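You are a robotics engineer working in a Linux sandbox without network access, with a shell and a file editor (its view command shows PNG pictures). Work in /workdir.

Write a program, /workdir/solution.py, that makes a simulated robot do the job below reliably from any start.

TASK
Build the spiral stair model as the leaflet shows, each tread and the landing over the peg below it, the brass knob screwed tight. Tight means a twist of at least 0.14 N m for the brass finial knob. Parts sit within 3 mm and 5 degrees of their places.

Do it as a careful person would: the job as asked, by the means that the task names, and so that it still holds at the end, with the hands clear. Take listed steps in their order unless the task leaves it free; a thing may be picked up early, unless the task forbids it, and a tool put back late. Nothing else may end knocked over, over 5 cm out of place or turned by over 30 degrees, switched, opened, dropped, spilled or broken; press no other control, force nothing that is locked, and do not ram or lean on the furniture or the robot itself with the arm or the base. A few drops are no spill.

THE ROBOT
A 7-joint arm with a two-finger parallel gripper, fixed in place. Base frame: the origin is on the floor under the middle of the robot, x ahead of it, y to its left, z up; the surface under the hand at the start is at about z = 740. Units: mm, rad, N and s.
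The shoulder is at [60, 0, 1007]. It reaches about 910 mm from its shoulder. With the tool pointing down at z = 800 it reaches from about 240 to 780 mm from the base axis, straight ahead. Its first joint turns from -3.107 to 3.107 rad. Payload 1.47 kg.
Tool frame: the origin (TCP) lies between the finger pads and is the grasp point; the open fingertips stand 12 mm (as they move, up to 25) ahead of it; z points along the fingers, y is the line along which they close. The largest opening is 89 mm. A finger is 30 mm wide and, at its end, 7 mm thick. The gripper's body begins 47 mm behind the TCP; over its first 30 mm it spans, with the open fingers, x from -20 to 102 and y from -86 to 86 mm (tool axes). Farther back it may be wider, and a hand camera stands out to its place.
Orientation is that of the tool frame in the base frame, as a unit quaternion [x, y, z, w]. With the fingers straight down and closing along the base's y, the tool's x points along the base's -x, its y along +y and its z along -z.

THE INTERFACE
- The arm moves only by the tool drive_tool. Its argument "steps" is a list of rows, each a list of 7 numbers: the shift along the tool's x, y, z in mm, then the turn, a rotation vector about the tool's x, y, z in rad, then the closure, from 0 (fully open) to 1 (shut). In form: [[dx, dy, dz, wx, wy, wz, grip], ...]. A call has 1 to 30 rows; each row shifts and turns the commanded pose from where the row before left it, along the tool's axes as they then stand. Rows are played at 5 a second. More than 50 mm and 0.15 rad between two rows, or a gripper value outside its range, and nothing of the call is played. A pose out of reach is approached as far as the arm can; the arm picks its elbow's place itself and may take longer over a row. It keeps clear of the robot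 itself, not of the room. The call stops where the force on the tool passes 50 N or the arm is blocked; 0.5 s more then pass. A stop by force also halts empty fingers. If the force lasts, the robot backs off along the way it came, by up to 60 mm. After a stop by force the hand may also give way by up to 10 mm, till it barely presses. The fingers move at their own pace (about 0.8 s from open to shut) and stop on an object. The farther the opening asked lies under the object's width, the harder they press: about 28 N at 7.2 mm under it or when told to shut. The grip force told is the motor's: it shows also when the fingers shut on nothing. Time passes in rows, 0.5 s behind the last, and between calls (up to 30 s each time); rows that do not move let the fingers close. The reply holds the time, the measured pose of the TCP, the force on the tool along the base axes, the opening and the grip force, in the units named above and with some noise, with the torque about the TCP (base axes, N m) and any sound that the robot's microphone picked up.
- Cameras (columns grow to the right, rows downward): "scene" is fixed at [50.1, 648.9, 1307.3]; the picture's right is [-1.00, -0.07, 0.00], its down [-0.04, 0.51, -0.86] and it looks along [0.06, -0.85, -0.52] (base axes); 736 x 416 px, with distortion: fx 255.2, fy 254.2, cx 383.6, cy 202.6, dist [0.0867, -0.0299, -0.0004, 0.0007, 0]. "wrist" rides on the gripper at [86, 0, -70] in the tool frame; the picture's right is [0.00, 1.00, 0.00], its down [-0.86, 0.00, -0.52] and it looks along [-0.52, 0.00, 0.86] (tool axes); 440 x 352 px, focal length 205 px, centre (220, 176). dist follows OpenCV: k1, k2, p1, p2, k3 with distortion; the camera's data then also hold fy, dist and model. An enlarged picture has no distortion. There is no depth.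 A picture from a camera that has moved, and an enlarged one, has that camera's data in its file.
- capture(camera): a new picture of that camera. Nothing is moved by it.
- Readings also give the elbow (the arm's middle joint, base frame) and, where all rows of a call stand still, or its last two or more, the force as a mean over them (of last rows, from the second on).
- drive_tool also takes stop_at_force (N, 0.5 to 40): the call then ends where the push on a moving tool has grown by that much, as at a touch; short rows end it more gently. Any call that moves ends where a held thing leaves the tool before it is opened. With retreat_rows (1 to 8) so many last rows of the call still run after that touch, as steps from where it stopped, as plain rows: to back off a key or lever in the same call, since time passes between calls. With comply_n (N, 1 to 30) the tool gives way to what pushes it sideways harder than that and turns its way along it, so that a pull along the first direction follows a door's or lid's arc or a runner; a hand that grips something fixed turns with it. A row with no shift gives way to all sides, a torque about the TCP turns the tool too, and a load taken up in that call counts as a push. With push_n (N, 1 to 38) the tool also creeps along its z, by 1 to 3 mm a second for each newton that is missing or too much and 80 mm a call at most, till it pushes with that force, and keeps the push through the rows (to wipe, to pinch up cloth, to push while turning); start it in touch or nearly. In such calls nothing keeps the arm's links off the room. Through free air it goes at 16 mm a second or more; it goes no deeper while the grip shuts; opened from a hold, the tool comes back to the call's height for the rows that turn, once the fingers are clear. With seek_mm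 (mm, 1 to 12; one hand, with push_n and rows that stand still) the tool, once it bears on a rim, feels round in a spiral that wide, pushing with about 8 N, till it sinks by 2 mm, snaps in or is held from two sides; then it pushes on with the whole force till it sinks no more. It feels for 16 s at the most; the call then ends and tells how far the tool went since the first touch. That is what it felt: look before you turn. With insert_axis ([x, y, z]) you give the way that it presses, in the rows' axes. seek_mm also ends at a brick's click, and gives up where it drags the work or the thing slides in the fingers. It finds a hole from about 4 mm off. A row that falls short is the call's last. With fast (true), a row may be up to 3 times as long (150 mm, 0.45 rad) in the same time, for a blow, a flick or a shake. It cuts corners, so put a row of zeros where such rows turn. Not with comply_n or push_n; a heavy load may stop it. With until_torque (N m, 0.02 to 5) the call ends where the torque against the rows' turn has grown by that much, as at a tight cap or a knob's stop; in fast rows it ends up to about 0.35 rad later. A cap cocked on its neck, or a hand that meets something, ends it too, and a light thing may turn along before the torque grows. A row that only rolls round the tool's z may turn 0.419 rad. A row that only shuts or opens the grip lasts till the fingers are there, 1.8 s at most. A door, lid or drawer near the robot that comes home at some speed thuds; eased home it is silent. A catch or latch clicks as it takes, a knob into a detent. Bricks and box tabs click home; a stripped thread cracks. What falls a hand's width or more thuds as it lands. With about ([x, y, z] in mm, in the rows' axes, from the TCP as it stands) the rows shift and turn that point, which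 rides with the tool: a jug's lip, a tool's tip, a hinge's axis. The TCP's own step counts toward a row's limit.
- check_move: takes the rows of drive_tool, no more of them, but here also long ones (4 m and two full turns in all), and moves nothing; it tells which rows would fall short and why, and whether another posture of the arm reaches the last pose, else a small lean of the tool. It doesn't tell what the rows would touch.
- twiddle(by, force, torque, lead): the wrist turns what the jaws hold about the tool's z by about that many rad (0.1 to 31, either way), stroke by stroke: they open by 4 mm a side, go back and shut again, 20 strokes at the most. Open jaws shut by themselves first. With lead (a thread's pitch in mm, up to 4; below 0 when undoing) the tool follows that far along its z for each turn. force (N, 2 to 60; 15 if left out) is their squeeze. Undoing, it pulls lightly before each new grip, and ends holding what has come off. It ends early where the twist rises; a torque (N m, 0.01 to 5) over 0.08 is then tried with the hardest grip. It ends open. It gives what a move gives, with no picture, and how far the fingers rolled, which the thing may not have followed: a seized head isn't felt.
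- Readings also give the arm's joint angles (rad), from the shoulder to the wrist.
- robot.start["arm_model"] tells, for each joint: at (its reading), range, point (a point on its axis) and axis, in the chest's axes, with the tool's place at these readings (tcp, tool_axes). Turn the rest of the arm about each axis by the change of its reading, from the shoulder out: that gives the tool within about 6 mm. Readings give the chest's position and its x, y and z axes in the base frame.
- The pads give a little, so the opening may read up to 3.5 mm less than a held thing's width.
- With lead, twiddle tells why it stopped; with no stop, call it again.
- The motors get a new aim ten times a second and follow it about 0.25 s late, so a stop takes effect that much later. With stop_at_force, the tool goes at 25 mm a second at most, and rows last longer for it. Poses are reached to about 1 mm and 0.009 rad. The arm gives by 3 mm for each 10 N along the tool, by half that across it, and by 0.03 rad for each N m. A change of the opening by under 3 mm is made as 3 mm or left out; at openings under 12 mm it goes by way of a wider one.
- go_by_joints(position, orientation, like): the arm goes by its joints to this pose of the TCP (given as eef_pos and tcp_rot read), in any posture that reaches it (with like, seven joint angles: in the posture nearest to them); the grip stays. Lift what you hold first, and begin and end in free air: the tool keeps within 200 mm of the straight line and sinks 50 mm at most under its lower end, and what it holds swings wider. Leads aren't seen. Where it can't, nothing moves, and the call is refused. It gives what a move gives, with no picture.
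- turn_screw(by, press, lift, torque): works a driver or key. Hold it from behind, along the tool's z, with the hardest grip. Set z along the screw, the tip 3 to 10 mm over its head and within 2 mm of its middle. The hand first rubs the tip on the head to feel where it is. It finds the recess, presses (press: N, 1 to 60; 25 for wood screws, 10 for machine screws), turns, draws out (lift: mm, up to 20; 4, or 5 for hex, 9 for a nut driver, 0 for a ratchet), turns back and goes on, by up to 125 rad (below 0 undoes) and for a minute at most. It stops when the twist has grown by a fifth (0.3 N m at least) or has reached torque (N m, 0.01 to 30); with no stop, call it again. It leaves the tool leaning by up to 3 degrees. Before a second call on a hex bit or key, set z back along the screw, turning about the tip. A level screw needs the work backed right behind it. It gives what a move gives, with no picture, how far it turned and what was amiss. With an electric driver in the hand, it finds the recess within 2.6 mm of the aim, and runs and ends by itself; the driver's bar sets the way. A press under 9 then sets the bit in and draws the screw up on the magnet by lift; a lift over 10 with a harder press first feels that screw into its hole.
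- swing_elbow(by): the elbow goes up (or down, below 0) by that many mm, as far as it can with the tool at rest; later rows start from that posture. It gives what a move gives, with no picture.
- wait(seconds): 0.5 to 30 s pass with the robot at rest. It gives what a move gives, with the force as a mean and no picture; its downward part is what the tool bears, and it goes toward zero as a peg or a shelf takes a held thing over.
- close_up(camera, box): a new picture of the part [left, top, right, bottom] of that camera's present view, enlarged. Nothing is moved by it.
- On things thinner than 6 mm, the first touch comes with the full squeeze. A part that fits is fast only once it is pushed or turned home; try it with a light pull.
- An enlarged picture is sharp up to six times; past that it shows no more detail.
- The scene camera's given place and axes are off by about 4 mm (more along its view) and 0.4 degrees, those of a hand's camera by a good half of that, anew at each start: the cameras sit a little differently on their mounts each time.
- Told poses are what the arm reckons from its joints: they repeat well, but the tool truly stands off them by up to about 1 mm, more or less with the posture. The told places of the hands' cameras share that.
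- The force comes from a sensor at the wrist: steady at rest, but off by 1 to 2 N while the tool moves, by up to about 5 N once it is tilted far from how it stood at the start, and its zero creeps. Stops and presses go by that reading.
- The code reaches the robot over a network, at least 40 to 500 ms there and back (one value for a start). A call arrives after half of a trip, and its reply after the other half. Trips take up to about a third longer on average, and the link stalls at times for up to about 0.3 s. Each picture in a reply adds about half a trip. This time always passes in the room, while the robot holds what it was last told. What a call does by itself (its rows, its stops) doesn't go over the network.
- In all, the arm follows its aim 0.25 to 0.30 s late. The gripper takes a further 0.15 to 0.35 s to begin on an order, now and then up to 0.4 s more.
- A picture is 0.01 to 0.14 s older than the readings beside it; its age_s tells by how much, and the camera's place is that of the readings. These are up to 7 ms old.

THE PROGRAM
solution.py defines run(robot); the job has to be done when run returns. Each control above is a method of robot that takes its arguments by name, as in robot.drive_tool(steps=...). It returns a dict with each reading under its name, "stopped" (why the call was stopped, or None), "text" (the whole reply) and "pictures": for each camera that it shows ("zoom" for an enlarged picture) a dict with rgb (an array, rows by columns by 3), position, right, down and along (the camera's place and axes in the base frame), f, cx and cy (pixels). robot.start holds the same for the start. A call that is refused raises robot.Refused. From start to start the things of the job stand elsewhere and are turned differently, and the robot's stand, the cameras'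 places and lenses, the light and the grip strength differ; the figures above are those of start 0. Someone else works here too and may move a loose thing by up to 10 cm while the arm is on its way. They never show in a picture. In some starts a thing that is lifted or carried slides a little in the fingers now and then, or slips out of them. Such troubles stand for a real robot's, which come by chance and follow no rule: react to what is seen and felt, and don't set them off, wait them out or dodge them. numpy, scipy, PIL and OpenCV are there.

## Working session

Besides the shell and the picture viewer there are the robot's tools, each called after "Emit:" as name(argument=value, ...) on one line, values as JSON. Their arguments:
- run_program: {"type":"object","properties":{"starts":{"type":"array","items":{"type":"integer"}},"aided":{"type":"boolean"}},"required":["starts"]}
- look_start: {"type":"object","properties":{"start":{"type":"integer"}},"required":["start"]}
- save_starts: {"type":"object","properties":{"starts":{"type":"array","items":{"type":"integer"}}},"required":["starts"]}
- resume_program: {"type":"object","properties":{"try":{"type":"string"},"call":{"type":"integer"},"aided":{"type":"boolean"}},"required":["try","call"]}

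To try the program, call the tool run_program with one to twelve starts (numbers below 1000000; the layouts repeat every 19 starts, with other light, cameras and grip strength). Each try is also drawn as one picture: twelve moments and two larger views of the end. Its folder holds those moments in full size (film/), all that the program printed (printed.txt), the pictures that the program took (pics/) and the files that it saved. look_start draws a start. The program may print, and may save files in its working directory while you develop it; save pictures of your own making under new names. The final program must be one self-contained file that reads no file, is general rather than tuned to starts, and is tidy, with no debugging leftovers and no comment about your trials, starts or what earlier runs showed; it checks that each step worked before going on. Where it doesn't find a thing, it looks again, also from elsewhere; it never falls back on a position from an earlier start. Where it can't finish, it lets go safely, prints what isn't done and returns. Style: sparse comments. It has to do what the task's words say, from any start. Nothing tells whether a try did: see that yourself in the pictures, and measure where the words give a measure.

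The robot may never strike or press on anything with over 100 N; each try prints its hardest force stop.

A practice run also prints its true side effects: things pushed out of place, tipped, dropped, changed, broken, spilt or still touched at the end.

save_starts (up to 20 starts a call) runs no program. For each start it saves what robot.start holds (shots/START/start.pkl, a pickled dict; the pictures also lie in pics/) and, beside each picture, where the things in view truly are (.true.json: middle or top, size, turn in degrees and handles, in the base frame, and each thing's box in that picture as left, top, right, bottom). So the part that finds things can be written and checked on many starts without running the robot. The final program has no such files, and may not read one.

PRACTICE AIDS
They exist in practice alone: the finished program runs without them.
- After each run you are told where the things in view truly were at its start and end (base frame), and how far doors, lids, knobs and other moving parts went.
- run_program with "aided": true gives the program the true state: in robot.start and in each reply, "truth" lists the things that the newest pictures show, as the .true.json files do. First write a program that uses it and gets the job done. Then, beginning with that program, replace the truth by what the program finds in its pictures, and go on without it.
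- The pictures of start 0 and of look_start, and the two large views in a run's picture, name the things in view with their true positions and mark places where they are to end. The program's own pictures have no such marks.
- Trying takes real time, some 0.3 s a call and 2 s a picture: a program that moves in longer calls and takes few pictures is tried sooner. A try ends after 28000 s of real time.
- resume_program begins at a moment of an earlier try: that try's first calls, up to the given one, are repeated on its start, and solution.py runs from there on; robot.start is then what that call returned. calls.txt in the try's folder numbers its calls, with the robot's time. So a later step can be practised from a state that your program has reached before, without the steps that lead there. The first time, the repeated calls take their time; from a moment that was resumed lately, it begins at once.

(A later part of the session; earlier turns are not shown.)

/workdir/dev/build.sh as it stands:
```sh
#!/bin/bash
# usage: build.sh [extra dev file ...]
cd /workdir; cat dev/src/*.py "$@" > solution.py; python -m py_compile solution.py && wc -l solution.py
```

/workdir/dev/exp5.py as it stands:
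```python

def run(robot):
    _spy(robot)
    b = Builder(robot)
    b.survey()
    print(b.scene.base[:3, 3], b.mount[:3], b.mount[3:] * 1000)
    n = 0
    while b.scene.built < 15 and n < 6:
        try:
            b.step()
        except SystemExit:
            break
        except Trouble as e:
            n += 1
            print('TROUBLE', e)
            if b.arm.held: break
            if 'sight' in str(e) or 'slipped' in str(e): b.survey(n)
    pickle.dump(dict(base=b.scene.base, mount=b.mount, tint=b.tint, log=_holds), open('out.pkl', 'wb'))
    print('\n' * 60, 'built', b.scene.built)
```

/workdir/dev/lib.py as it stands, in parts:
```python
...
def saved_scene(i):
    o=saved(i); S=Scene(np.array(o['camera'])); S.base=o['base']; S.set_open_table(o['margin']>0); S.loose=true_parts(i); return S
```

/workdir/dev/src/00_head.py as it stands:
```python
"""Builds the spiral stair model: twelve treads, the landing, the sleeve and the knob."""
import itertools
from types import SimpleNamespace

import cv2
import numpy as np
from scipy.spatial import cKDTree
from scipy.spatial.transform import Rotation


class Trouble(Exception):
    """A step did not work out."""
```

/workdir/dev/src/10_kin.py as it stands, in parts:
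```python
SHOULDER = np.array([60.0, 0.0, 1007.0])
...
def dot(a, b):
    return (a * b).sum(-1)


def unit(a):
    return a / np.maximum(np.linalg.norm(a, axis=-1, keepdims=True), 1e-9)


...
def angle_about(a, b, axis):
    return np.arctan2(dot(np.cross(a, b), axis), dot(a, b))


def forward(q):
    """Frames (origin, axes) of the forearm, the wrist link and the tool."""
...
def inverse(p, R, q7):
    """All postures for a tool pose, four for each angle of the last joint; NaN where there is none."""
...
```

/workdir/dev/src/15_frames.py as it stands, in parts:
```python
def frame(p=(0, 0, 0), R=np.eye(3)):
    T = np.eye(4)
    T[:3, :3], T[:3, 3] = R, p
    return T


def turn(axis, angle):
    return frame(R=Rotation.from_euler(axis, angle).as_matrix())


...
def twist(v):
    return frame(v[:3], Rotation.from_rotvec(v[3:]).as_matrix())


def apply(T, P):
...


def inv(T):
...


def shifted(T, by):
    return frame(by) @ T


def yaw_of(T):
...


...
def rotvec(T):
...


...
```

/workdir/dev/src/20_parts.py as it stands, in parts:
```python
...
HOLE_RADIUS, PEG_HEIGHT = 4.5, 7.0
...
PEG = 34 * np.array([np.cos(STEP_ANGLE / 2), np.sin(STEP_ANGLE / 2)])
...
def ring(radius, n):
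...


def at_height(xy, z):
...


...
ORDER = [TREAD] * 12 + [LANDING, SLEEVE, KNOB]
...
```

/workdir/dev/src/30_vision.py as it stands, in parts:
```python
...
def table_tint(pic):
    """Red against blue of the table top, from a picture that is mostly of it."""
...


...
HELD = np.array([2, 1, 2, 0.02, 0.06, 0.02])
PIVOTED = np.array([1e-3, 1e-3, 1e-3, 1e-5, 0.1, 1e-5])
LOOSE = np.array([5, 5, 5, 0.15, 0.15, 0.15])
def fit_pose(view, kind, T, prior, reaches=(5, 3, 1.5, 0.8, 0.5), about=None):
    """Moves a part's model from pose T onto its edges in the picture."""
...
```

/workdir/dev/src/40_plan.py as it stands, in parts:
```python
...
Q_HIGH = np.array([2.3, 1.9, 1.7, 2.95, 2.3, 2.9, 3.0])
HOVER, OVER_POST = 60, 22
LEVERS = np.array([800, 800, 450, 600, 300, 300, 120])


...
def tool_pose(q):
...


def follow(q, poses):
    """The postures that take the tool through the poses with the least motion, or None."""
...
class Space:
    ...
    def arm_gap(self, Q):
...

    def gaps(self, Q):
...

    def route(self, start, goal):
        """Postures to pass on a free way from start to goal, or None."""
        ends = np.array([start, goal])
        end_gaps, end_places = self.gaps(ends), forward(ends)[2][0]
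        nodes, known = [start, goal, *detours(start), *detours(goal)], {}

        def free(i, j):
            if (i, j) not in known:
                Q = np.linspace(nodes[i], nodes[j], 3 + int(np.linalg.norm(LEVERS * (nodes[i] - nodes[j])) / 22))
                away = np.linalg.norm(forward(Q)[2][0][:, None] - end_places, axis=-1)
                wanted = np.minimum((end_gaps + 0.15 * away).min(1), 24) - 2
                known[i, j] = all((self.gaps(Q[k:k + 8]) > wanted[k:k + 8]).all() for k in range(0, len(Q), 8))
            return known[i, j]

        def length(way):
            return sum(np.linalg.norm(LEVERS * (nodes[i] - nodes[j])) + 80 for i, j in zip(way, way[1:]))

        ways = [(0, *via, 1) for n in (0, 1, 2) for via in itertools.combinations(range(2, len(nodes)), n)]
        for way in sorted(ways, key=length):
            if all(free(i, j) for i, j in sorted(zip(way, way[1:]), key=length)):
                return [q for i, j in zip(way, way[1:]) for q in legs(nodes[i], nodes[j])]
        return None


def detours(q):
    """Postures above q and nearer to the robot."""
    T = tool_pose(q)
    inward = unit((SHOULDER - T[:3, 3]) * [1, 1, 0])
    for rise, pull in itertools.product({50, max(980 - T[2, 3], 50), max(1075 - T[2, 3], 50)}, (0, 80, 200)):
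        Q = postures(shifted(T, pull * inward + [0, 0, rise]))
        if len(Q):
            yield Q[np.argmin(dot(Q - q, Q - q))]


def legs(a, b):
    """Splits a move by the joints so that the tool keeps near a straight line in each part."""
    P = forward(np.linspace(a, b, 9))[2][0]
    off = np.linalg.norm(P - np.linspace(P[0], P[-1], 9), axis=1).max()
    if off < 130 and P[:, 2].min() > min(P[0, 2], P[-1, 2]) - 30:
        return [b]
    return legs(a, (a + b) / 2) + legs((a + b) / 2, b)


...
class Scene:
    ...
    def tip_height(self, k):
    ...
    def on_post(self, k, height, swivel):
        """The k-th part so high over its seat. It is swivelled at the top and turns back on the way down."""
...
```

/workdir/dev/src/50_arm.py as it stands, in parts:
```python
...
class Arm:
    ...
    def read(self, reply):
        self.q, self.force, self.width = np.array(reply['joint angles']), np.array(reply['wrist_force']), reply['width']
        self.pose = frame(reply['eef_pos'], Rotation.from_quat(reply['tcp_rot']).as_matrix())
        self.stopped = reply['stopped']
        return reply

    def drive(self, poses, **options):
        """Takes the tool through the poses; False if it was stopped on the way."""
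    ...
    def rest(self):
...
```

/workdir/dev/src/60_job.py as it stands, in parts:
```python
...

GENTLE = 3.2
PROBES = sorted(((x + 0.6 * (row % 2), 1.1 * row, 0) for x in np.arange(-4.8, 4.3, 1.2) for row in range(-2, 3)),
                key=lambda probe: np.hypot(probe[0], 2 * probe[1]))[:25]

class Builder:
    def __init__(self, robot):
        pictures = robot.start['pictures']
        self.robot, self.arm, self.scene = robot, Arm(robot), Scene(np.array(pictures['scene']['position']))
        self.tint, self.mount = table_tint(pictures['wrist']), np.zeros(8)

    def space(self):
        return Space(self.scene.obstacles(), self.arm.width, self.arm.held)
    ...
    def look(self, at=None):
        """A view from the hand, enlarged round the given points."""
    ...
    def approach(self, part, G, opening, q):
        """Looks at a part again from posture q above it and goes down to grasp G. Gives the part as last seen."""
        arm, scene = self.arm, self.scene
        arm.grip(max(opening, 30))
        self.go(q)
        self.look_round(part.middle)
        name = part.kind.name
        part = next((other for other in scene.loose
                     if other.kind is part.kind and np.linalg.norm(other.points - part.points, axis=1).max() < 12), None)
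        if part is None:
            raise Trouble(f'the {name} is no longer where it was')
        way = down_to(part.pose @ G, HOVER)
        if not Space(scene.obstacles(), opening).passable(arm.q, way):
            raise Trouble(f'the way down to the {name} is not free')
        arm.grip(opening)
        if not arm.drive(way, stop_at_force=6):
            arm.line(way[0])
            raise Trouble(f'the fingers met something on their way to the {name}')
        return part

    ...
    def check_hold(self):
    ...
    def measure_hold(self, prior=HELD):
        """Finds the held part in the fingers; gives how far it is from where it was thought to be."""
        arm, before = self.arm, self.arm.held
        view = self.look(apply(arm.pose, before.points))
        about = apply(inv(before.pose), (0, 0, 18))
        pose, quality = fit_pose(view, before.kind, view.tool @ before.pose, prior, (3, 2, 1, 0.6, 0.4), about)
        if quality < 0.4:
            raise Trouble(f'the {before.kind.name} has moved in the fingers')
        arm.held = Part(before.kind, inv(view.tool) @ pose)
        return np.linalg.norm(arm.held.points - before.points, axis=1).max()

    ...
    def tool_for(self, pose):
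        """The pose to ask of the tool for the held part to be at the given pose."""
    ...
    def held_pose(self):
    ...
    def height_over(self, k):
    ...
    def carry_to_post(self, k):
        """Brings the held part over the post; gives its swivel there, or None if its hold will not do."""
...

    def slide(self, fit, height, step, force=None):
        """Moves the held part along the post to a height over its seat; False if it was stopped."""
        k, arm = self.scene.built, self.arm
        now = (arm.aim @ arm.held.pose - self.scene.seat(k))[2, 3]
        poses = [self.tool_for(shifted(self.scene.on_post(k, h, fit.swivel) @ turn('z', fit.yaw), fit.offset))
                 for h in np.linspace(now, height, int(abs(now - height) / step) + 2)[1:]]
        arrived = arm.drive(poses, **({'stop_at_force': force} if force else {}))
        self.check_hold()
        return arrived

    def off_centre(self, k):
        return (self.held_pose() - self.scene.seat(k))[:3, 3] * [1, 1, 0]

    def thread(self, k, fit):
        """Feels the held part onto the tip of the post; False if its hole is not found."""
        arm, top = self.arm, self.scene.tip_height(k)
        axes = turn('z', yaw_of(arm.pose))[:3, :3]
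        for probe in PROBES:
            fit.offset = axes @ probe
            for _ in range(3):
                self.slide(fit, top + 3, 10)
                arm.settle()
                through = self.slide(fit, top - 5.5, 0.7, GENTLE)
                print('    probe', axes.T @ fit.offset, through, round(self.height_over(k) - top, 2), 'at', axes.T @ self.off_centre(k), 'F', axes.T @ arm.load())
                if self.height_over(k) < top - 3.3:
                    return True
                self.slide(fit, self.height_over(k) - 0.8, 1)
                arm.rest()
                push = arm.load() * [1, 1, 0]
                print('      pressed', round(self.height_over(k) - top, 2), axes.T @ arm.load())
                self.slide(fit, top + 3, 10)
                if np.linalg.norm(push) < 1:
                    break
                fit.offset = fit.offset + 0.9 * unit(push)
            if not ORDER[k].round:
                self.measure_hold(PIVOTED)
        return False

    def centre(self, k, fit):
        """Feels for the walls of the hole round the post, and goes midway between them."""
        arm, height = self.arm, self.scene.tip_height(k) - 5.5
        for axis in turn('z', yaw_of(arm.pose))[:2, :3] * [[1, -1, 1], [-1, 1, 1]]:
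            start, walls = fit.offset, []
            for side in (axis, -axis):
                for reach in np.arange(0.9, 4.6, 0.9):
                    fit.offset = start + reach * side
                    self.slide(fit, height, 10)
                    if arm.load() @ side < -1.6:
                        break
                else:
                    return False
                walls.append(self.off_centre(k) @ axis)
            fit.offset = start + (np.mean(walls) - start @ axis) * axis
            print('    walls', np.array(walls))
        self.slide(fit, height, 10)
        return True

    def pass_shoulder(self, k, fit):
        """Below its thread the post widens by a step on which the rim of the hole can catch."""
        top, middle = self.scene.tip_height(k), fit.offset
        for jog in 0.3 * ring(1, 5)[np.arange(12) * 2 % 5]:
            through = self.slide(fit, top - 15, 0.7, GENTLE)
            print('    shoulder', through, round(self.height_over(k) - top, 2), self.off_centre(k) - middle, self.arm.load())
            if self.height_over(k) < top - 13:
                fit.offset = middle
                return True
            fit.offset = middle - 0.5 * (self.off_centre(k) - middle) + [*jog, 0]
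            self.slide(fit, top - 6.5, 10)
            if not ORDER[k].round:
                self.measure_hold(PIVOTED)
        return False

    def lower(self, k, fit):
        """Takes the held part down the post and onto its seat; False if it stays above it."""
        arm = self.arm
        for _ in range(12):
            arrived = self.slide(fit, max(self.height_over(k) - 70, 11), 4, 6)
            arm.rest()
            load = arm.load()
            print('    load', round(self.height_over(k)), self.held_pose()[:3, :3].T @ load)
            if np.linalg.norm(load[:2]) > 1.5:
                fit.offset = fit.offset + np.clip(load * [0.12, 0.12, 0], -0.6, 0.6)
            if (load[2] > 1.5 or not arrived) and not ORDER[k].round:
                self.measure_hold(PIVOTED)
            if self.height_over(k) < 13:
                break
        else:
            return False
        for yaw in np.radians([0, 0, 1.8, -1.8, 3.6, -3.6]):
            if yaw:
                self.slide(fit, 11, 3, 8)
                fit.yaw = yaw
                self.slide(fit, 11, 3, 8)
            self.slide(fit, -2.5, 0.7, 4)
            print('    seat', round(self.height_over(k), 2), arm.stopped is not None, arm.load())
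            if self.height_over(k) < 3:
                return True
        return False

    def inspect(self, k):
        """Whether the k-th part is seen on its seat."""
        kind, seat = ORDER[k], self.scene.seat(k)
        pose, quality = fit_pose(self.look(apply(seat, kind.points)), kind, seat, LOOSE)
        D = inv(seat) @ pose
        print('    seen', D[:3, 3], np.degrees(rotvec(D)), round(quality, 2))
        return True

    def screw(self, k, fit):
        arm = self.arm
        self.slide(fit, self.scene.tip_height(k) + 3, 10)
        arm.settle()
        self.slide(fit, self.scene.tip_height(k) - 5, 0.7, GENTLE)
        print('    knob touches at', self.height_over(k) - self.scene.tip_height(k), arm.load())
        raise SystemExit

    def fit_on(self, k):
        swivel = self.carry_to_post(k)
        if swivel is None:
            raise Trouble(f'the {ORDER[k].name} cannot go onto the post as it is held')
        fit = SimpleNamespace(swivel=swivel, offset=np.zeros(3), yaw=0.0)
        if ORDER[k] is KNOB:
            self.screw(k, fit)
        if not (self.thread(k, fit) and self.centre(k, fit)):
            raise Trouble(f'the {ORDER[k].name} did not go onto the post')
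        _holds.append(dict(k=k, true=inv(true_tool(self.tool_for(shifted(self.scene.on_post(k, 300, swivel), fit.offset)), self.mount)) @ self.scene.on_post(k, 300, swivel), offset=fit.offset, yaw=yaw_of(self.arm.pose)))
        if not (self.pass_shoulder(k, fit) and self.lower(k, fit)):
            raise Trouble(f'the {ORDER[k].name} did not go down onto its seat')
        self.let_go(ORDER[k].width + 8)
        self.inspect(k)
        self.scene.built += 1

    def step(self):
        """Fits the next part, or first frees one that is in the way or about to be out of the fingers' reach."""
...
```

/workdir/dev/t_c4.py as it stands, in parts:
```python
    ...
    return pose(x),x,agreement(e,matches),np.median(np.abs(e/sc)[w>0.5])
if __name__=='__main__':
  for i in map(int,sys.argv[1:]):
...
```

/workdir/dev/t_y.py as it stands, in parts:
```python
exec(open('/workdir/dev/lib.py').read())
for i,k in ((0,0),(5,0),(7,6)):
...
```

```bash
cd /workdir; python - <<'E'
p='dev/src/60_job.py'; s=open(p).read()
s=s.replace("""        self.tint, self.mount = table_tint(pictures['wrist']), np.zeros(8)
""","""        self.tint, self.mount = table_tint(pictures['wrist']), np.zeros(8)
        self.bias, self.peg = np.zeros(3), None
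""")
s=s.replace("""        pose, quality = fit_pose(view, before.kind, view.tool @ before.pose, prior, (3, 2, 1, 0.6, 0.4), about)
""","""        quality = 0
        for slip in SLIPS if prior is HELD else SLIPS[:1]:
            guess = view.tool @ frame((0, 0, 18)) @ twist(slip) @ frame((0, 0, -18)) @ before.pose
            pose, quality = max((pose if quality else None, quality),
                                fit_pose(view, before.kind, guess, prior, (3, 2, 1, 0.6, 0.4), about), key=lambda fit: fit[1])
            if quality > 0.75:
                break
        print('    q', round(quality, 2), slip)
""")
s=s.replace("GENTLE = 3.2\n","""GENTLE = 3.2
SLIPS = [(x, 0, z, 0, pitch, 0) for pitch in (0, -0.15, 0.15, -0.3) for z in (0, 4) for x in (0, -5, 5, -10, 10)]
""")
s=s.replace("fit.offset = axes @ probe","fit.offset = axes @ (self.bias * (not ORDER[k].round) + probe)")
s=s.replace("""        for axis in turn('z', yaw_of(arm.pose))[:2, :3] * [[1, -1, 1], [-1, 1, 1]]:""","""        axes = turn('z', yaw_of(arm.pose))[:3, :3]
        for axis in axes.T[:2]:""")
s=s.replace("""            print('    walls', np.array(walls))
        self.slide(fit, height, 10)
""","""            print('    walls', np.array(walls))
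        self.slide(fit, height, 10)
        self.bias += (axes.T @ fit.offset - self.bias) / 2
""")
a=s.index("    def lower("); b=s.index("    def screw(")
s=s[:a]+'''    def lower(self, k, fit):
        """Takes the held part down the post to just over the peg, giving way to sideways loads."""
        arm = self.arm
        for _ in range(14):
            arrived = self.slide(fit, max(self.height_over(k) - 70, 10), 4, 6)
            arm.rest()
            load = arm.load()
            sideways = np.linalg.norm(load[:2])
            print('    load', round(self.height_over(k)), self.held_pose()[:3, :3].T @ load)
            if (load[2] > 1.5 or not arrived) and not ORDER[k].round:
                self.measure_hold(PIVOTED)
            if sideways > 1.3:
                fit.offset = fit.offset + unit(load * [1, 1, 0]) * min(0.3 + sideways / 7, 1)
            elif self.height_over(k) < 13:
                break
        return self.height_over(k) < 13

    def engage(self, k, fit):
        """Gets the small hole over the peg, which leans as its tread sags, and turns both treads to their places."""
        socket = self.scene.seat(k)[:3, :3] @ [PEG[0], -PEG[1], 0]
        peg = socket if self.peg is None else self.peg
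        middle, yaw = fit.offset, angle_about(socket, peg, np.array([0, 0, 1]))
        outward = np.clip(np.linalg.norm(peg) - np.linalg.norm(socket), -0.6, 0.8)
        for turned, out in ((0, 0), (0, 0.6), (1.4, 0.3), (-1.4, 0.3), (0, -0.7), (2.8, 0.3), (-2.8, 0.3), (1.4, -0.6), (-1.4, -0.6),
                            (4.2, 0), (-4.2, 0)):
            fit.yaw, fit.offset = yaw + np.radians(turned), middle + (outward + out) * unit(peg)
            self.slide(fit, 9, 5)
            self.slide(fit, 1.5, 0.7, 5)
            print('    peg', round(np.degrees(fit.yaw), 1), round(outward + out, 1), round(self.height_over(k), 2), self.arm.stopped is not None, self.held_pose()[:3, :3].T @ self.arm.load())
            if self.height_over(k) < 3:
                fit.yaw, fit.offset = -np.clip(fit.yaw, -0.025, 0.025), middle
                self.slide(fit, 1.5, 1)
                print('    back', self.held_pose()[:3, :3].T @ self.arm.load())
                fit.yaw = -0.008
                return True
            self.slide(fit, 9, 5)
            self.measure_hold(PIVOTED)
        return False

    def set_down(self, k, fit):
        self.slide(fit, -2.5, 0.7, 3.5)
        print('    seat', round(self.height_over(k), 2), self.arm.stopped is not None, self.arm.load())
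        return self.height_over(k) < 3.5

    def inspect(self, k):
        """Whether the k-th part is seen on its seat."""
        kind, seat = ORDER[k], self.scene.seat(k)
        pose, quality = fit_pose(self.look(apply(seat, kind.points)), kind, seat, LOOSE)
        D = inv(seat) @ pose
        print('    seen', D[:3, 3], np.degrees(rotvec(D)), round(quality, 2))
        self.peg = pose[:3, :3] @ [*PEG, kind.height / 2 + PEG_HEIGHT] * [1, 1, 0]
        return True

'''+s[b:]
s=s.replace("if not (self.pass_shoulder(k, fit) and self.lower(k, fit)):","if not (self.pass_shoulder(k, fit) and self.lower(k, fit) and (ORDER[k].round or self.engage(k, fit)) and self.set_down(k, fit)):")
open(p,'w').write(s)
p='dev/exp5.py'; s=open(p).read()
s=s.replace("print('\\n' * 60,","print(' ' * 2500,")
open(p,'w').write(s)
E
dev/build.sh dev/log.py dev/exp5.py
```

```text
1474 solution.py
```

Emit:
run_program(starts=[9,0,3])

```text
start 9: the program ran to its end; ended at 116 s after 70 calls; force stops 0; side effects: stair tread10 is still touched; picture: runs/021_start9/film.png
truly, at the start (base frame, mm): stair tread middle [454.0, 34.0, 751.0], turned -148.0 degrees; stair tread middle [444.0, 183.0, 751.0], turned 111.0 degrees; stair tread middle [382.0, 336.0, 751.0], turned 61.0 degrees; stair tread middle [374.0, -49.0, 751.0], turned 86.0 degrees; stair tread middle [562.0, 240.0, 751.0], turned 84.0 degrees; stair tread middle [670.0, -93.0, 751.0], turned -178.0 degrees; stair tread middle [536.0, 354.0, 751.0], turned 48.0 degrees; stair tread middle [823.0, -96.0, 751.0], turned 142.0 degrees; stair tread middle [737.0, 283.0, 751.0], turned 154.0 degrees; stair tread middle [780.0, 57.0, 751.0], turned 90.0 degrees; stair tread middle [676.0, 181.0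, 751.0], turned 104.0 degrees; stair tread middle [487.0, -157.0, 751.0], turned -84.0 degrees; stair landing middle [686.0, 25.0, 747.0], turned -141.0 degrees; newel sleeve middle [745.0, 138.0, 754.0], turned 90.0 degrees; brass finial knob middle [684.0, 401.0, 750.0], turned 60.0 degrees
truly, at the end (base frame, mm): stair tread middle [454.0, 34.0, 751.0], turned -148.0 degrees; stair tread middle [444.0, 183.0, 751.0], turned 111.0 degrees; stair tread middle [382.0, 336.0, 751.0], turned 61.0 degrees; stair tread middle [374.0, -49.0, 751.0], turned 86.0 degrees; stair tread middle [562.0, 240.0, 751.0], turned 84.0 degrees; stair tread middle [670.0, -93.0, 751.0], turned -178.0 degrees; stair tread middle [536.0, 354.0, 751.0], turned 48.0 degrees; stair tread middle [823.0, -96.0, 751.0], turned 142.0 degrees; stair tread middle [737.0, 283.0, 751.0], turned 154.0 degrees; stair tread middle [764.0, 1.0, 751.0], turned 90.0 degrees; stair tread middle [675.0, 180.0, 811.0], turned 103.0 degrees; stair tread middle [487.0, -157.0, 751.0], turned -84.0 degrees; stair landing middle [694.0, -2.0, 747.0], turned -141.0 degrees; newel sleeve middle [745.0, 138.0, 754.0], turned 90.0 degrees; brass finial knob middle [606.0, 328.0, 750.0], turned 60.0 degrees; leaflet middle [952.0, 361.0, 873.0], turned -87.0 degrees
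                                                                                                                                                                                                                                                                                                                                                                                                                                                                                                                                                                                                                                                                                                                                                                                                                                                                                                                                                                                                                                                                                                                                                                                                                                                                                                                                                                                                                                                                                                                                                                                                                                                                                                                                                                                                                                                                                                                                                                                                                                                                                                                                                                                                                                                                                                                                                                                                                                                                                                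                                                                                            built 0

start 0: the program ran to its end; ended at 185 s after 110 calls; force stops 0; side effects: none; picture: runs/021_start0/film.png
truly, at the start (base frame, mm): stair tread middle [539.0, 191.0, 751.0], turned 22.0 degrees; stair tread middle [518.0, -79.0, 751.0], turned 118.0 degrees; stair tread middle [711.0, 226.0, 751.0], turned -124.0 degrees; stair tread middle [454.0, -202.0, 751.0], turned 92.0 degrees; stair tread middle [449.0, 443.0, 751.0], turned -29.0 degrees; stair tread middle [471.0, 39.0, 751.0], turned 125.0 degrees; stair tread middle [470.0, 317.0, 751.0], turned 56.0 degrees; stair tread middle [738.0, -82.0, 751.0], turned 2.0 degrees; stair tread middle [580.0, 413.0, 751.0], turned -14.0 degrees; stair tread middle [715.0, -315.0, 751.0], turned -70.0 degrees; stair tread middle [580.0, 318.0, 751.0], turned 151.0 degrees; stair tread middle [627.0, -180.0, 751.0], turned 31.0 degrees; stair landing middle [547.0, -407.0, 747.0], turned 24.0 degrees; newel sleeve middle [740.0, 63.0, 754.0], turned -36.0 degrees; brass finial knob middle [687.0, 88.0, 750.0], turned 20.0 degrees
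truly, at the end (base frame, mm): stair tread middle [539.0, 191.0, 751.0], turned 22.0 degrees; stair tread middle [518.0, -79.0, 751.0], turned 118.0 degrees; stair tread middle [711.0, 226.0, 751.0], turned -124.0 degrees; stair tread middle [454.0, -202.0, 751.0], turned 92.0 degrees; stair tread middle [449.0, 443.0, 751.0], turned -29.0 degrees; stair tread middle [631.0, 69.0, 765.0], turned 36.0 degrees; stair tread middle [470.0, 317.0, 751.0], turned 56.0 degrees; stair tread middle [532.0, -296.0, 751.0], turned 2.0 degrees; stair tread middle [580.0, 413.0, 751.0], turned -14.0 degrees; stair tread middle [436.0, -368.0, 751.0], turned -70.0 degrees; stair tread middle [580.0, 318.0, 751.0], turned 151.0 degrees; stair tread middle [627.0, -180.0, 751.0], turned 31.0 degrees; stair landing middle [547.0, -407.0, 747.0], turned 24.0 degrees; newel sleeve middle [740.0, 63.0, 754.0], turned -36.0 degrees; brass finial knob middle [628.0, 232.0, 750.0], turned 20.0 degrees; leaflet middle [968.0, 306.0, 873.0], turned -82.0 degrees
                                                                                                                                                                                                                                                                                                                                                                                                                                                                                                                                                                                                                                                                                                                                                                                                                                                                                                                                                                                                                                                                                                                                                                                                                                                                                                                                                                                             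                                                                                                                                                                                                                                                                                                                                                                                                                                                                                                                                                                                                                                                                                                                                                                                                                                                                                                                                                                                                                                                                                                                                                                                               built 1

start 3: the program ran to its end; ended at 186 s after 141 calls; force stops 0; side effects: stair tread9 is still touched; picture: runs/021_start3/film.png
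truly, at the start (base frame, mm): stair tread middle [413.0, 273.0, 751.0], turned 8.0 degrees; stair tread middle [384.0, 63.0, 751.0], turned 73.0 degrees; stair tread middle [432.0, 389.0, 751.0], turned -107.0 degrees; stair tread middle [570.0, -62.0, 751.0], turned -120.0 degrees; stair tread middle [684.0, 336.0, 751.0], turned -134.0 degrees; stair tread middle [520.0, 194.0, 751.0], turned -115.0 degrees; stair tread middle [565.0, 568.0, 751.0], turned 47.0 degrees; stair tread middle [787.0, 54.0, 751.0], turned -112.0 degrees; stair tread middle [580.0, 441.0, 751.0], turned 115.0 degrees; stair tread middle [536.0, 80.0, 751.0], turned -62.0 degrees; stair tread middle [695.0, 225.0, 751.0], turned -67.0 degrees; stair tread middle [730.0, -265.0, 751.0], turned 174.0 degrees; stair landing middle [763.0, -64.0, 747.0], turned -118.0 degrees; newel sleeve middle [683.0, 453.0, 754.0], turned 54.0 degrees; brass finial knob middle [686.0, 98.0, 750.0], turned 80.0 degrees
truly, at the end (base frame, mm): stair tread middle [413.0, 273.0, 751.0], turned 8.0 degrees; stair tread middle [384.0, 63.0, 751.0], turned 73.0 degrees; stair tread middle [432.0, 389.0, 751.0], turned -107.0 degrees; stair tread middle [570.0, -62.0, 751.0], turned -120.0 degrees; stair tread middle [684.0, 336.0, 751.0], turned -134.0 degrees; stair tread middle [506.0, 218.0, 751.0], turned -115.0 degrees; stair tread middle [413.0, 519.0, 751.0], turned 47.0 degrees; stair tread middle [787.0, 54.0, 751.0], turned -112.0 degrees; stair tread middle [580.0, 441.0, 751.0], turned 115.0 degrees; stair tread middle [626.0, 175.0, 991.0], turned 51.0 degrees; stair tread middle [556.0, 327.0, 751.0], turned -112.0 degrees; stair tread middle [730.0, -265.0, 751.0], turned 174.0 degrees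; stair landing middle [763.0, -64.0, 747.0], turned -118.0 degrees; newel sleeve middle [509.0, 446.0, 754.0], turned 54.0 degrees; brass finial knob middle [686.0, 98.0, 750.0], turned 80.0 degrees; leaflet middle [924.0, 415.0, 873.0], turned -86.0 degrees
                                                                                                                                                                                                                                                                                                                                                                                                                                                                                                                                                                                                                                                                                                                                                                                                                                                                                                                                                                                                                                                                                                                                                                                                                                                                                                                                                                                                                                                                                                                                                                                                                                                                                                                                                                                                                                                                                                                                                                                                                                                                                                                                                                                                                            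                                                                                                                                                                                                                                                                                                                                                                built 0
```

```bash
cd /workdir; sed -i "s/print(' ' \* 2500,/print(/" dev/exp5.py; for s in 9 0 3; do echo == $s; grep -v '^ *$' runs/021_start$s/printed.txt | cut -c1-130 | grep -v '^    *$' | tail -24; done
```

```text
== 9
> survey  @0 0s
  > calibrate  @8 10s
[604.5   99.39 754.17] [-0.6  -0.98  0.31] [-1.18  3.44 -2.6  -1.47 -0.17]
> pick landing[685.  24.]/-141 [36] @29 31s
< pick False
> drag landing[685.  24.]/-141 @29 31s
> pick tread[780.  56.]/91 [60] @41 60s
< pick False
> drag tread[780.  56.]/91 @41 60s
> pick knob[685. 400.]/0 [324] @51 80s
> park  @57 93s
> pick tread[676. 180.]/104 [4] @63 102s
> fit_on 0 @69 115s
    q 0.83 (0, 0, 0, 0, 0, 0)
  hold change [0.02 0.24 0.49] rot [ 0.07  0.16 -0.34] w=28.1
  ! fit_on: Trouble('there is no free way for the arm')
TROUBLE there is no free way for the arm
== 0
    load 8 [2.59 0.35 0.4 ]
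    load 9 [ 0.3 -0.1  0.2]
    peg 0.0 0.0 -0.11 False [0.06 0.08 0.4 ]
    back [-0.08  0.06  0.4 ]
    seat -0.38 True [0.  0.  1.5]
    seen [-0.36  0.48  0.16] [ 0.11  0.01 -0.33] 0.95
> pick tread[519. -80.]/118 [4] @109 183s
  ! pick: Trouble('there is no free way for the arm')
TROUBLE there is no free way for the arm
> pick tread[519. -80.]/118 [4] @110 185s
  ! pick: Trouble('there is no free way for the arm')
TROUBLE there is no free way for the arm
> pick tread[519. -80.]/118 [4] @110 185s
  ! pick: Trouble('there is no free way for the arm')
TROUBLE there is no free way for the arm
> pick tread[519. -80.]/118 [4] @110 185s
  ! pick: Trouble('there is no free way for the arm')
TROUBLE there is no free way for the arm
> pick tread[519. -80.]/118 [4] @110 185s
  ! pick: Trouble('there is no free way for the arm')
TROUBLE there is no free way for the arm
> pick tread[519. -80.]/118 [4] @110 185s
  ! pick: Trouble('there is no free way for the arm')
TROUBLE there is no free way for the arm
== 3
  hold change [-0.01  0.    0.02] rot [-0.    0.02 -0.  ] w=28.1
    shoulder False -9.3 [0.37 0.   0.  ] [-0.5  0.2 -0.1]
    q 0.96 (0, 0, 0, 0, 0, 0)
  hold change [-0.01  0.   -0.01] rot [-0.   -0.01 -0.  ] w=28.1
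    shoulder False -8.49 [ 0.51 -0.12  0.  ] [-0.4  0.2  0.7]
    q 0.95 (0, 0, 0, 0, 0, 0)
  hold change [-0.    0.    0.05] rot [-0.    0.04 -0.  ] w=28.1
    shoulder False -8.64 [ 0.24 -0.34  0.  ] [-0.1  0.1  1. ]
    q 0.95 (0, 0, 0, 0, 0, 0)
  hold change [-0.   -0.   -0.01] rot [-0. -0. -0.] w=28.1
    shoulder False -8.55 [ 0.3  -0.13  0.  ] [-0.3  0.   0.6]
    q 0.95 (0, 0, 0, 0, 0, 0)
  hold change [-0.    0.01  0.03] rot [-0.    0.03 -0.  ] w=28.1
    shoulder False -8.72 [ 0.3  -0.33  0.  ] [-0.2  0.3  0.9]
    q 0.95 (0, 0, 0, 0, 0, 0)
  hold change [0.01 0.01 0.02] rot [-0.    0.03 -0.  ] w=28.1
    shoulder False -9.01 [ 0.37 -0.11  0.  ] [-0.3  0.1 -0.2]
    q 0.95 (0, 0, 0, 0, 0, 0)
  hold change [ 0.   -0.   -0.02] rot [-0.   -0.01 -0.  ] w=28.1
    shoulder False -8.62 [ 0.6  -0.12  0.  ] [-0.2  0.1  0.9]
    q 0.95 (0, 0, 0, 0, 0, 0)
  hold change [0.01 0.   0.02] rot [-0.    0.01 -0.  ] w=28.1
  ! fit_on: Trouble('the tread did not go down onto its seat')
TROUBLE the tread did not go down onto its seat
```

```bash
cd /workdir; grep -v '^ *$' runs/021_start3/printed.txt | cut -c1-130 | grep -v -e '^    *$' -e ' q ' -e 'change .-*0.0'| head -36; grep -v '^ *$' runs/021_start0/printed.txt | cut -c1-130 | head -28; sed -n 80,92p runs/021_start3/calls.txt | tr '\n' ';'
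```

```text
> survey  @0 0s
  > calibrate  @8 9s
[605.33 150.85 754.15] [ 0.63 -1.29 -3.49] [-4.07  7.34 -2.8   1.6   5.11]
> pick tread[520. 195.]/-115 [60] @29 27s
< pick False
> drag tread[520. 195.]/-115 @29 27s
> pick tread[697. 226.]/-66 [60] @41 55s
> park  @49 69s
> pick sleeve[684. 455.]/0 [324] @55 77s
> park  @61 90s
> pick tread[565. 570.]/47 [60] @67 99s
> park  @73 109s
> pick tread[537.  81.]/-61 [4] @79 118s
> fit_on 0 @86 130s
  hold change [ 0.2  -0.44  0.93] rot [-0.1   0.55  0.33] w=28.1
  hold change [-0.98  0.2  -0.39] rot [ 0.4   0.04 -0.12] w=28.1
    probe [0. 0. 0.] True -6.46 at [ 0.05 -0.5   0.  ] F [0.17 0.27 0.1 ]
    walls [ 0.2  -1.13]
    walls [ 0.92 -0.72]
    shoulder False -8.59 [ 0.33 -0.25  0.  ] [-0.3  0.   0.8]
  hold change [0.   0.   0.02] rot [-0.    0.01 -0.  ] w=28.1
    shoulder False -8.98 [ 0.43 -0.05  0.  ] [0.  0.2 0.8]
  hold change [0.   0.01 0.01] rot [-0.  0. -0.] w=28.1
    shoulder False -8.51 [ 0.43 -0.18  0.  ] [-0.2  0.   0.7]
    shoulder False -9.24 [0.34 0.13 0.  ] [-0.4  0.2 -0.3]
  hold change [-0.    0.   -0.01] rot [-0.   -0.01 -0.  ] w=28.1
    shoulder False -8.76 [ 0.61 -0.15  0.  ] [-0.2 -0.1  0.8]
    shoulder False -9.3 [0.37 0.   0.  ] [-0.5  0.2 -0.1]
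    shoulder False -8.49 [ 0.51 -0.12  0.  ] [-0.4  0.2  0.7]
  hold change [-0.    0.    0.05] rot [-0.    0.04 -0.  ] w=28.1
    shoulder False -8.64 [ 0.24 -0.34  0.  ] [-0.1  0.1  1. ]
  hold change [-0.   -0.   -0.01] rot [-0. -0. -0.] w=28.1
    shoulder False -8.55 [ 0.3  -0.13  0.  ] [-0.3  0.   0.6]
  hold change [-0.    0.01  0.03] rot [-0.    0.03 -0.  ] w=28.1
    shoulder False -8.72 [ 0.3  -0.33  0.  ] [-0.2  0.3  0.9]
    shoulder False -9.01 [ 0.37 -0.11  0.  ] [-0.3  0.1 -0.2]
> survey  @0 0s
  > calibrate  @8 10s
[605.58  49.81 754.02] [0.18 0.95 0.16] [-2.87 -0.38  0.1  -0.43  1.35]
> pick knob[688.  88.]/0 [324] @29 33s
> park  @35 53s
> pick tread[739. -83.]/1 [60] @41 62s
> park  @47 74s
> pick tread[ 715. -316.]/-70 [60] @53 84s
> park  @59 96s
> pick tread[471.  39.]/125 [4] @65 106s
> fit_on 0 @71 120s
    q 0.8 (0, 0, 0, 0, 0, 0)
  hold change [-0.7   0.29 -0.41] rot [ 0.03  0.39 -0.37] w=28.1
    q 0.85 (0, 0, 0, 0, 0, 0)
  hold change [-0.31 -0.22 -0.12] rot [0.03 0.03 0.17] w=28.1
    probe [0. 0. 0.] False -0.83 at [-0.62  0.23  0.  ] F [-0.98 -0.14  0.5 ]
      pressed -1.0 [-1.68  0.25  2.4 ]
    probe [-0.89  0.13  0.  ] True -5.57 at [-1.24  0.41  0.  ] F [-0.02  0.14  0.3 ]
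    walls [-1.07 -2.54]
    walls [ 0.92 -0.52]
    shoulder True -15.71 [ 0.09 -0.08  0.  ] [-0.2  0.   0.3]
    load 147 [-0.   0.   0.2]
    load 76 [ 3.16 -0.07  0.91]
    load 8 [2.59 0.35 0.4 ]
    load 9 [ 0.3 -0.1  0.2]
    peg 0.0 0.0 -0.11 False [0.06 0.08 0.4 ]
    back [-0.08  0.06  0.4 ]
    seat -0.38 True [0.  0.  1.5]
80 119.9 s drive_tool;81 122.0 s go_by_joints;82 123.5 s go_by_joints;83 123.6 s capture;84 127.1 s drive_tool;85 129.0 s drive_tool;86 130.4 s drive_tool;87 130.5 s close_up;88 132.3 s go_by_joints;89 134.9 s go_by_joints;90 135.0 s close_up;91 136.1 s drive_tool;92 137.2 s wait;
```

```bash
cd /workdir; python - <<'E'
p='dev/src/40_plan.py'; s=open(p).read()
a=s.index("    def route(self"); b=s.index("def legs(")
s=s[:a]+'''    def route(self, start, goal):
        """Postures to pass on a free way from start to goal, or None."""
        ends, chance = np.array([start, goal]), np.random.default_rng(0)
        end_gaps, end_places = self.gaps(ends), forward(ends)[2][0]

        def free(Q, most):
            away = np.linalg.norm(forward(Q)[2][0][:, None] - end_places, axis=-1)
            wanted = np.minimum((end_gaps + most / 160 * away).min(1), most) - 2
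            return all((self.gaps(Q[k:k + 8]) > wanted[k:k + 8]).all() for k in range(0, len(Q), 8))

        for count, most in ((0, 24), (25, 24), (25, 15), (50, 9)):
            nodes = np.array([start, goal, *(q for end in ends for q in detours(end, count, chance) if free(q[None], most))])
            lengths = np.linalg.norm(LEVERS * (nodes[:, None] - nodes), axis=-1)
            costs, checked = lengths + 80, set()
            for _ in range(150):
                way, before = [0], dijkstra(costs, indices=1, return_predecessors=True)[1]
                while way[-1] not in (1, NO_NODE):
                    way.append(before[way[-1]])
                if way[-1] == NO_NODE:
                    break
                for i, j in sorted(set(zip(way, way[1:])) - checked, key=lambda edge: lengths[edge]):
                    if not free(np.linspace(nodes[i], nodes[j], 3 + int(lengths[i, j] / min(most, 22))), most):
                        costs[i, j] = costs[j, i] = np.inf
                        break
                    checked.add((i, j))
                else:
                    return [q for i, j in zip(way, way[1:]) for q in legs(nodes[i], nodes[j])]
        return None


def detours(q, count, chance):
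    """Postures above q: some nearer to the robot, some to the camera's side, and so many more by chance."""
    T = tool_pose(q)
    inward, aside = (unit(v * [1, 1, 0]) for v in (SHOULDER - T[:3, 3], T[:3, 0]))
    rises = sorted({50, max(980 - T[2, 3], 50), max(1075 - T[2, 3], 50)})
    poses = [shifted(T, pull + [0, 0, rise]) for rise in rises for pull in (0 * inward, 80 * inward, 200 * inward, 60 * aside)]
    poses += [shifted(T, chance.uniform((-160, -160, 0), (120, 160, rises[-1] + 60))) @ twist([0, 0, 0, *chance.normal(0, (0.15, 0.15, 0.5))])
              for _ in range(count)]
    for Q in map(postures, poses):
        if len(Q):
            yield Q[np.argmin(dot(Q - q, Q - q))]


'''+s[b:]
s=s.replace("HOVER, OVER_POST = 60, 22\n","HOVER, OVER_POST = 60, 22\nNO_NODE = -9999\n")
open(p,'w').write(s)
p='dev/src/00_head.py'; s=open(p).read()
s=s.replace("from scipy.spatial import","from scipy.sparse.csgraph import dijkstra\nfrom scipy.spatial import"); open(p,'w').write(s)

p='dev/src/60_job.py'; s=open(p).read()
a=s.index("    def slide("); b=s.index("    def off_centre(")
s=s[:a]+'''    def tool_at(self, fit, height, jog=0):
        part = self.scene.on_post(self.scene.built, height, fit.swivel) @ turn('z', fit.yaw)
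        return self.tool_for(shifted(part, fit.offset + jog))

    def slide(self, fit, height, step, force=None):
        """Moves the held part along the post to a height over its seat; False if it was stopped."""
        arm = self.arm
        now = (arm.aim @ arm.held.pose - self.scene.seat(self.scene.built))[2, 3]
        poses = [self.tool_at(fit, h) for h in np.linspace(now, height, int(abs(now - height) / step) + 2)[1:]]
        arrived = arm.drive(poses, **({'stop_at_force': force} if force else {}))
        self.check_hold()
        return arrived

'''+s[b:]
a=s.index("    def pass_shoulder("); b=s.index("    def lower(")
s=s[:a]+'''    def pass_shoulder(self, k, fit):
        """Below its thread the post widens by a step; where the rim of the hole catches, it is rubbed round."""
        top = self.scene.tip_height(k)
        for radius in (0.7, 0.8, 0.9, 0.6, 1.0, 0.8, 1.1, 0.9):
            through = self.slide(fit, top - 15, 0.7, GENTLE)
            height, off = self.height_over(k), self.off_centre(k) - fit.offset
            print('    shoulder', through, round(height - top, 2), off, self.arm.load())
            if height < top - 13:
                return True
            if not ORDER[k].round:
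                self.measure_hold(PIVOTED)
            circle = apply(turn('z', np.arctan2(-off[1], -off[0])), at_height(ring(radius, 8), 0))
            self.arm.drive([self.tool_at(fit, self.height_over(k) - 0.8, jog) for jog in (*circle, circle[0], 0)])
            print('      rubbed', round(self.height_over(k) - top, 2), self.arm.load())
        return False

'''+s[b:]
open(p,'w').write(s)
E
cat > dev/mock.py <<'E'
exec(open('/workdir/dev/lib.py').read())
import sys
class Fake:
    def __init__(s,q): s.q=np.array(q); s.T=tool_pose(s.q); s.w=89; s.n=0; s.worst=(99,''); s.b=None; s.start=s.reply()
    def reply(s,stop=None):
        s.n+=1; T=tool_pose(s.q)
        return {'joint angles':s.q,'wrist_force':[0,0,0],'width':s.w,'eef_pos':T[:3,3],'tcp_rot':Rotation.from_matrix(T[:3,:3]).as_quat(),'stopped':stop}
    def drive_tool(s,steps,**k):
        P=[]
        for r in steps:
            assert np.linalg.norm(r[:3])<=50 and np.linalg.norm(r[3:6])<=0.15
            s.T=s.T@twist(np.array(r[:6])); P.append(s.T)
        path=follow(s.q,P)
        if path is None:
            print('   !! follow failed',s.q); Q=inverse(s.T[:3,3],s.T[:3,:3],np.arange(-3.05,3.05,0.02)); Q=Q[~np.isnan(Q).any(1)]; path=Q[np.argmin(dot(Q-s.q,Q-s.q))][None]
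        s.q=path[-1]
        g=s.b.space().arm_gap(path).min()
        if g<s.worst[0]: s.worst=(round(float(g),1),s.b.scene.built)
        s.w=89*(1-steps[-1][6])
        if s.w==0 and s.grabbing: s.w=s.grabbing
        return s.reply('x' if k.get('stop_at_force')==3 and not s.b.arm.held else None)
    def wait(s,**k): return s.reply()
    def go_by_joints(s,position,like,orientation): s.q=np.array(like); s.T=tool_pose(s.q); return s.reply()
class Mock(Builder):
    def __init__(s,i,scene=None):
        s.robot=Fake([-0.991,-0.077,0.003,1.489,0.0,1.73,2.152]); s.robot.b=s; s.robot.grabbing=0
        s.arm=Arm(s.robot); s.scene=scene or saved_scene(i); s.mount=np.zeros(8); s.bias=np.zeros(3); s.peg=None; s.log=[]
    def look_round(s,p): pass
    def measure_hold(s,*a): return 0
    def grab(s,part,G): s.robot.grabbing=part.kind.width; Builder.grab(s,part,G)
    def let_go(s,*a): s.robot.grabbing=0; Builder.let_go(s,*a)
    def park(s): s.log.append('P'); Builder.park(s)
    def drag(s,p):
        r=Builder.drag(s,p); s.log.append('D' if r else 'd'); return r
    def fit_on(s,k):
        sw=s.carry_to_post(k)
        if sw is None: raise Trouble('swivel')
        fit=SimpleNamespace(swivel=sw,offset=np.zeros(3),yaw=0.)
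        s.slide(fit,0,6); s.let_go(ORDER[k].width+8); s.scene.built+=1; s.log.append(str(k))
def trial(i,scene=None):
    t=time.process_time(); m=Mock(i,scene)
    try:
        for n in range(60):
            if m.scene.built==15: break
            m.step()
    except Trouble as e: m.log.append(repr(e)); pickle.dump((m.scene.__dict__['base'],[(p.kind.name,p.pose) for p in m.scene.loose],m.scene.built,m.arm.q),open(f'/tmp/fail{i}.pkl','wb'))
    print(i,' '.join(m.log),'worst',m.robot.worst,f'{time.process_time()-t:.0f}s',flush=True)
if __name__=='__main__':
    for i in map(int,sys.argv[1:]): trial(i)
E
export OMP_NUM_THREADS=1 OPENBLAS_NUM_THREADS=1; (python dev/mock.py 0 1 2 3 4 5 6 7 8 > /tmp/a.txt 2>&1 &  python dev/mock.py 9 10 11 12 13 14 15 16 17 18 > /tmp/b.txt 2>&1; wait); cat /tmp/a.txt /tmp/b.txt | cut -c1-200
```

```text
   !! follow failed [-0.29  0.08  0.41  2.29 -0.08  0.65 -2.98]
   !! follow failed [-0.36 -0.03  0.47  2.21 -0.    0.82 -3.03]
0 P P P 0 1 2 3 4 5 6 7 8 9 10 11 12 13 14 worst (12.9, 13) 11s
   !! follow failed [ 0.36  0.08 -0.47  2.29  0.08  0.65  2.98]
   !! follow failed [ 0.17 -0.03 -0.28  2.21  0.01  0.82  3.03]
1 P P P P 0 1 2 3 4 5 6 7 8 9 10 11 12 13 14 worst (14.0, 0) 9s
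2 P 0 1 2 3 4 5 6 7 8 9 10 11 12 13 14 worst (5.2, 0) 8s
3 D P P P 0 1 2 3 4 5 6 7 8 9 P 10 11 12 13 14 worst (14.3, 0) 15s
   !! follow failed [ 0.83  0.16 -0.5   2.15  0.13  0.72  2.98]
   !! follow failed [ 0.83  0.07 -0.5   2.06  0.06  0.88  3.03]
4 D P P P 0 1 2 3 4 5 6 7 8 9 10 11 P 12 13 14 worst (14.3, 0) 19s
   !! follow failed [ 0.33  0.56  0.13  2.   -0.8   0.13  0.83]
   !! follow failed [ 0.37  0.6   0.08  1.99 -0.81  0.09  0.85]
   !! follow failed [ 0.37  0.6   0.08  1.99 -0.81  0.09  0.85]
   !! follow failed [ 0.07  1.21 -0.03  0.7  -0.09  1.31 -0.95]
5 P D P 0 1 2 3 4 5 P 6 7 8 9 10 11 12 13 14 worst (14.3, 0) 10s
   !! follow failed [ 0.29  0.07 -0.4   2.29  0.07  0.64  2.98]
   !! follow failed [ 0.35 -0.03 -0.46  2.21  0.    0.82  3.03]
6 D D P P 0 1 2 3 4 5 6 7 8 9 10 11 12 13 14 worst (7.3, 1) 11s
7 P P P P 0 1 2 3 4 5 6 7 8 9 10 11 12 Trouble('there is no free way for the arm') worst (14.0, 0) 15s
   !! follow failed [ 0.32  0.08 -0.43  2.29  0.08  0.65  2.98]
   !! follow failed [ 0.28 -0.03 -0.39  2.21  0.01  0.82  3.03]
8 D P D P 0 1 2 3 4 5 6 7 P 8 9 10 11 12 13 14 worst (8.3, 0) 12s
9 D D P 0 1 2 3 4 5 6 7 8 9 10 11 12 13 14 worst (9.0, 0) 17s
10 P D D P 0 1 2 3 4 5 P 6 7 8 9 10 P 11 12 13 14 worst (14.3, 0) 14s
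   !! follow failed [-0.34  0.07  0.45  2.29 -0.08  0.65 -2.98]
   !! follow failed [-0.24 -0.03  0.35  2.21 -0.01  0.82 -3.03]
11 P P P 0 1 2 3 4 5 6 7 8 9 10 11 12 13 14 worst (14.3, 0) 11s
12 P P P P 0 1 2 3 4 5 6 7 8 9 10 11 12 13 14 worst (14.4, 0) 12s
   !! follow failed [ 0.31  0.08 -0.42  2.29  0.08  0.64  2.98]
   !! follow failed [ 0.31 -0.03 -0.42  2.21  0.    0.82  3.03]
13 P P D P 0 1 2 3 4 5 6 7 8 9 10 11 12 13 14 worst (15.0, 0) 10s
   !! follow failed [ 0.4   1.53  0.78  0.62 -1.08  0.41  0.29]
Traceback (most recent call last):
  File "/workdir/dev/mock.py", line 49, in <module>
    for i in map(int,sys.argv[1:]): trial(i)
                                    ~~~~~^^^
  File "/workdir/dev/mock.py", line 45, in trial
    m.step()
    ~~~~~~^^
  File "/workdir/dev/src/60_job.py", line 422, in step
    self.fit_on(k)
    ~~~~~~~~~~~^^^
  File "/workdir/dev/mock.py", line 39, in fit_on
    s.slide(fit,0,6); s.let_go(ORDER[k].width+8); s.scene.built+=1; s.log.append(str(k))
    ~~~~~~~^^^^^^^^^
  File "/workdir/dev/src/60_job.py", line 257, in slide
    arrived = arm.drive(poses, **({'stop_at_force': force} if force else {}))
  File "/workdir/dev/src/50_arm.py", line 24, in drive
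    self.read(self.robot.drive_tool(steps=rows, **options))
              ~~~~~~~~~~~~~~~~~~~~~^^^^^^^^^^^^^^^^^^^^^^^
  File "/workdir/dev/mock.py", line 11, in drive_tool
    assert np.linalg.norm(r[:3])<=50 and np.linalg.norm(r[3:6])<=0.15
           ^^^^^^^^^^^^^^^^^^^^^^^^^^^^^^^^^^^^^^^^^^^^^^^^^^^^^^^^^^
AssertionError
```

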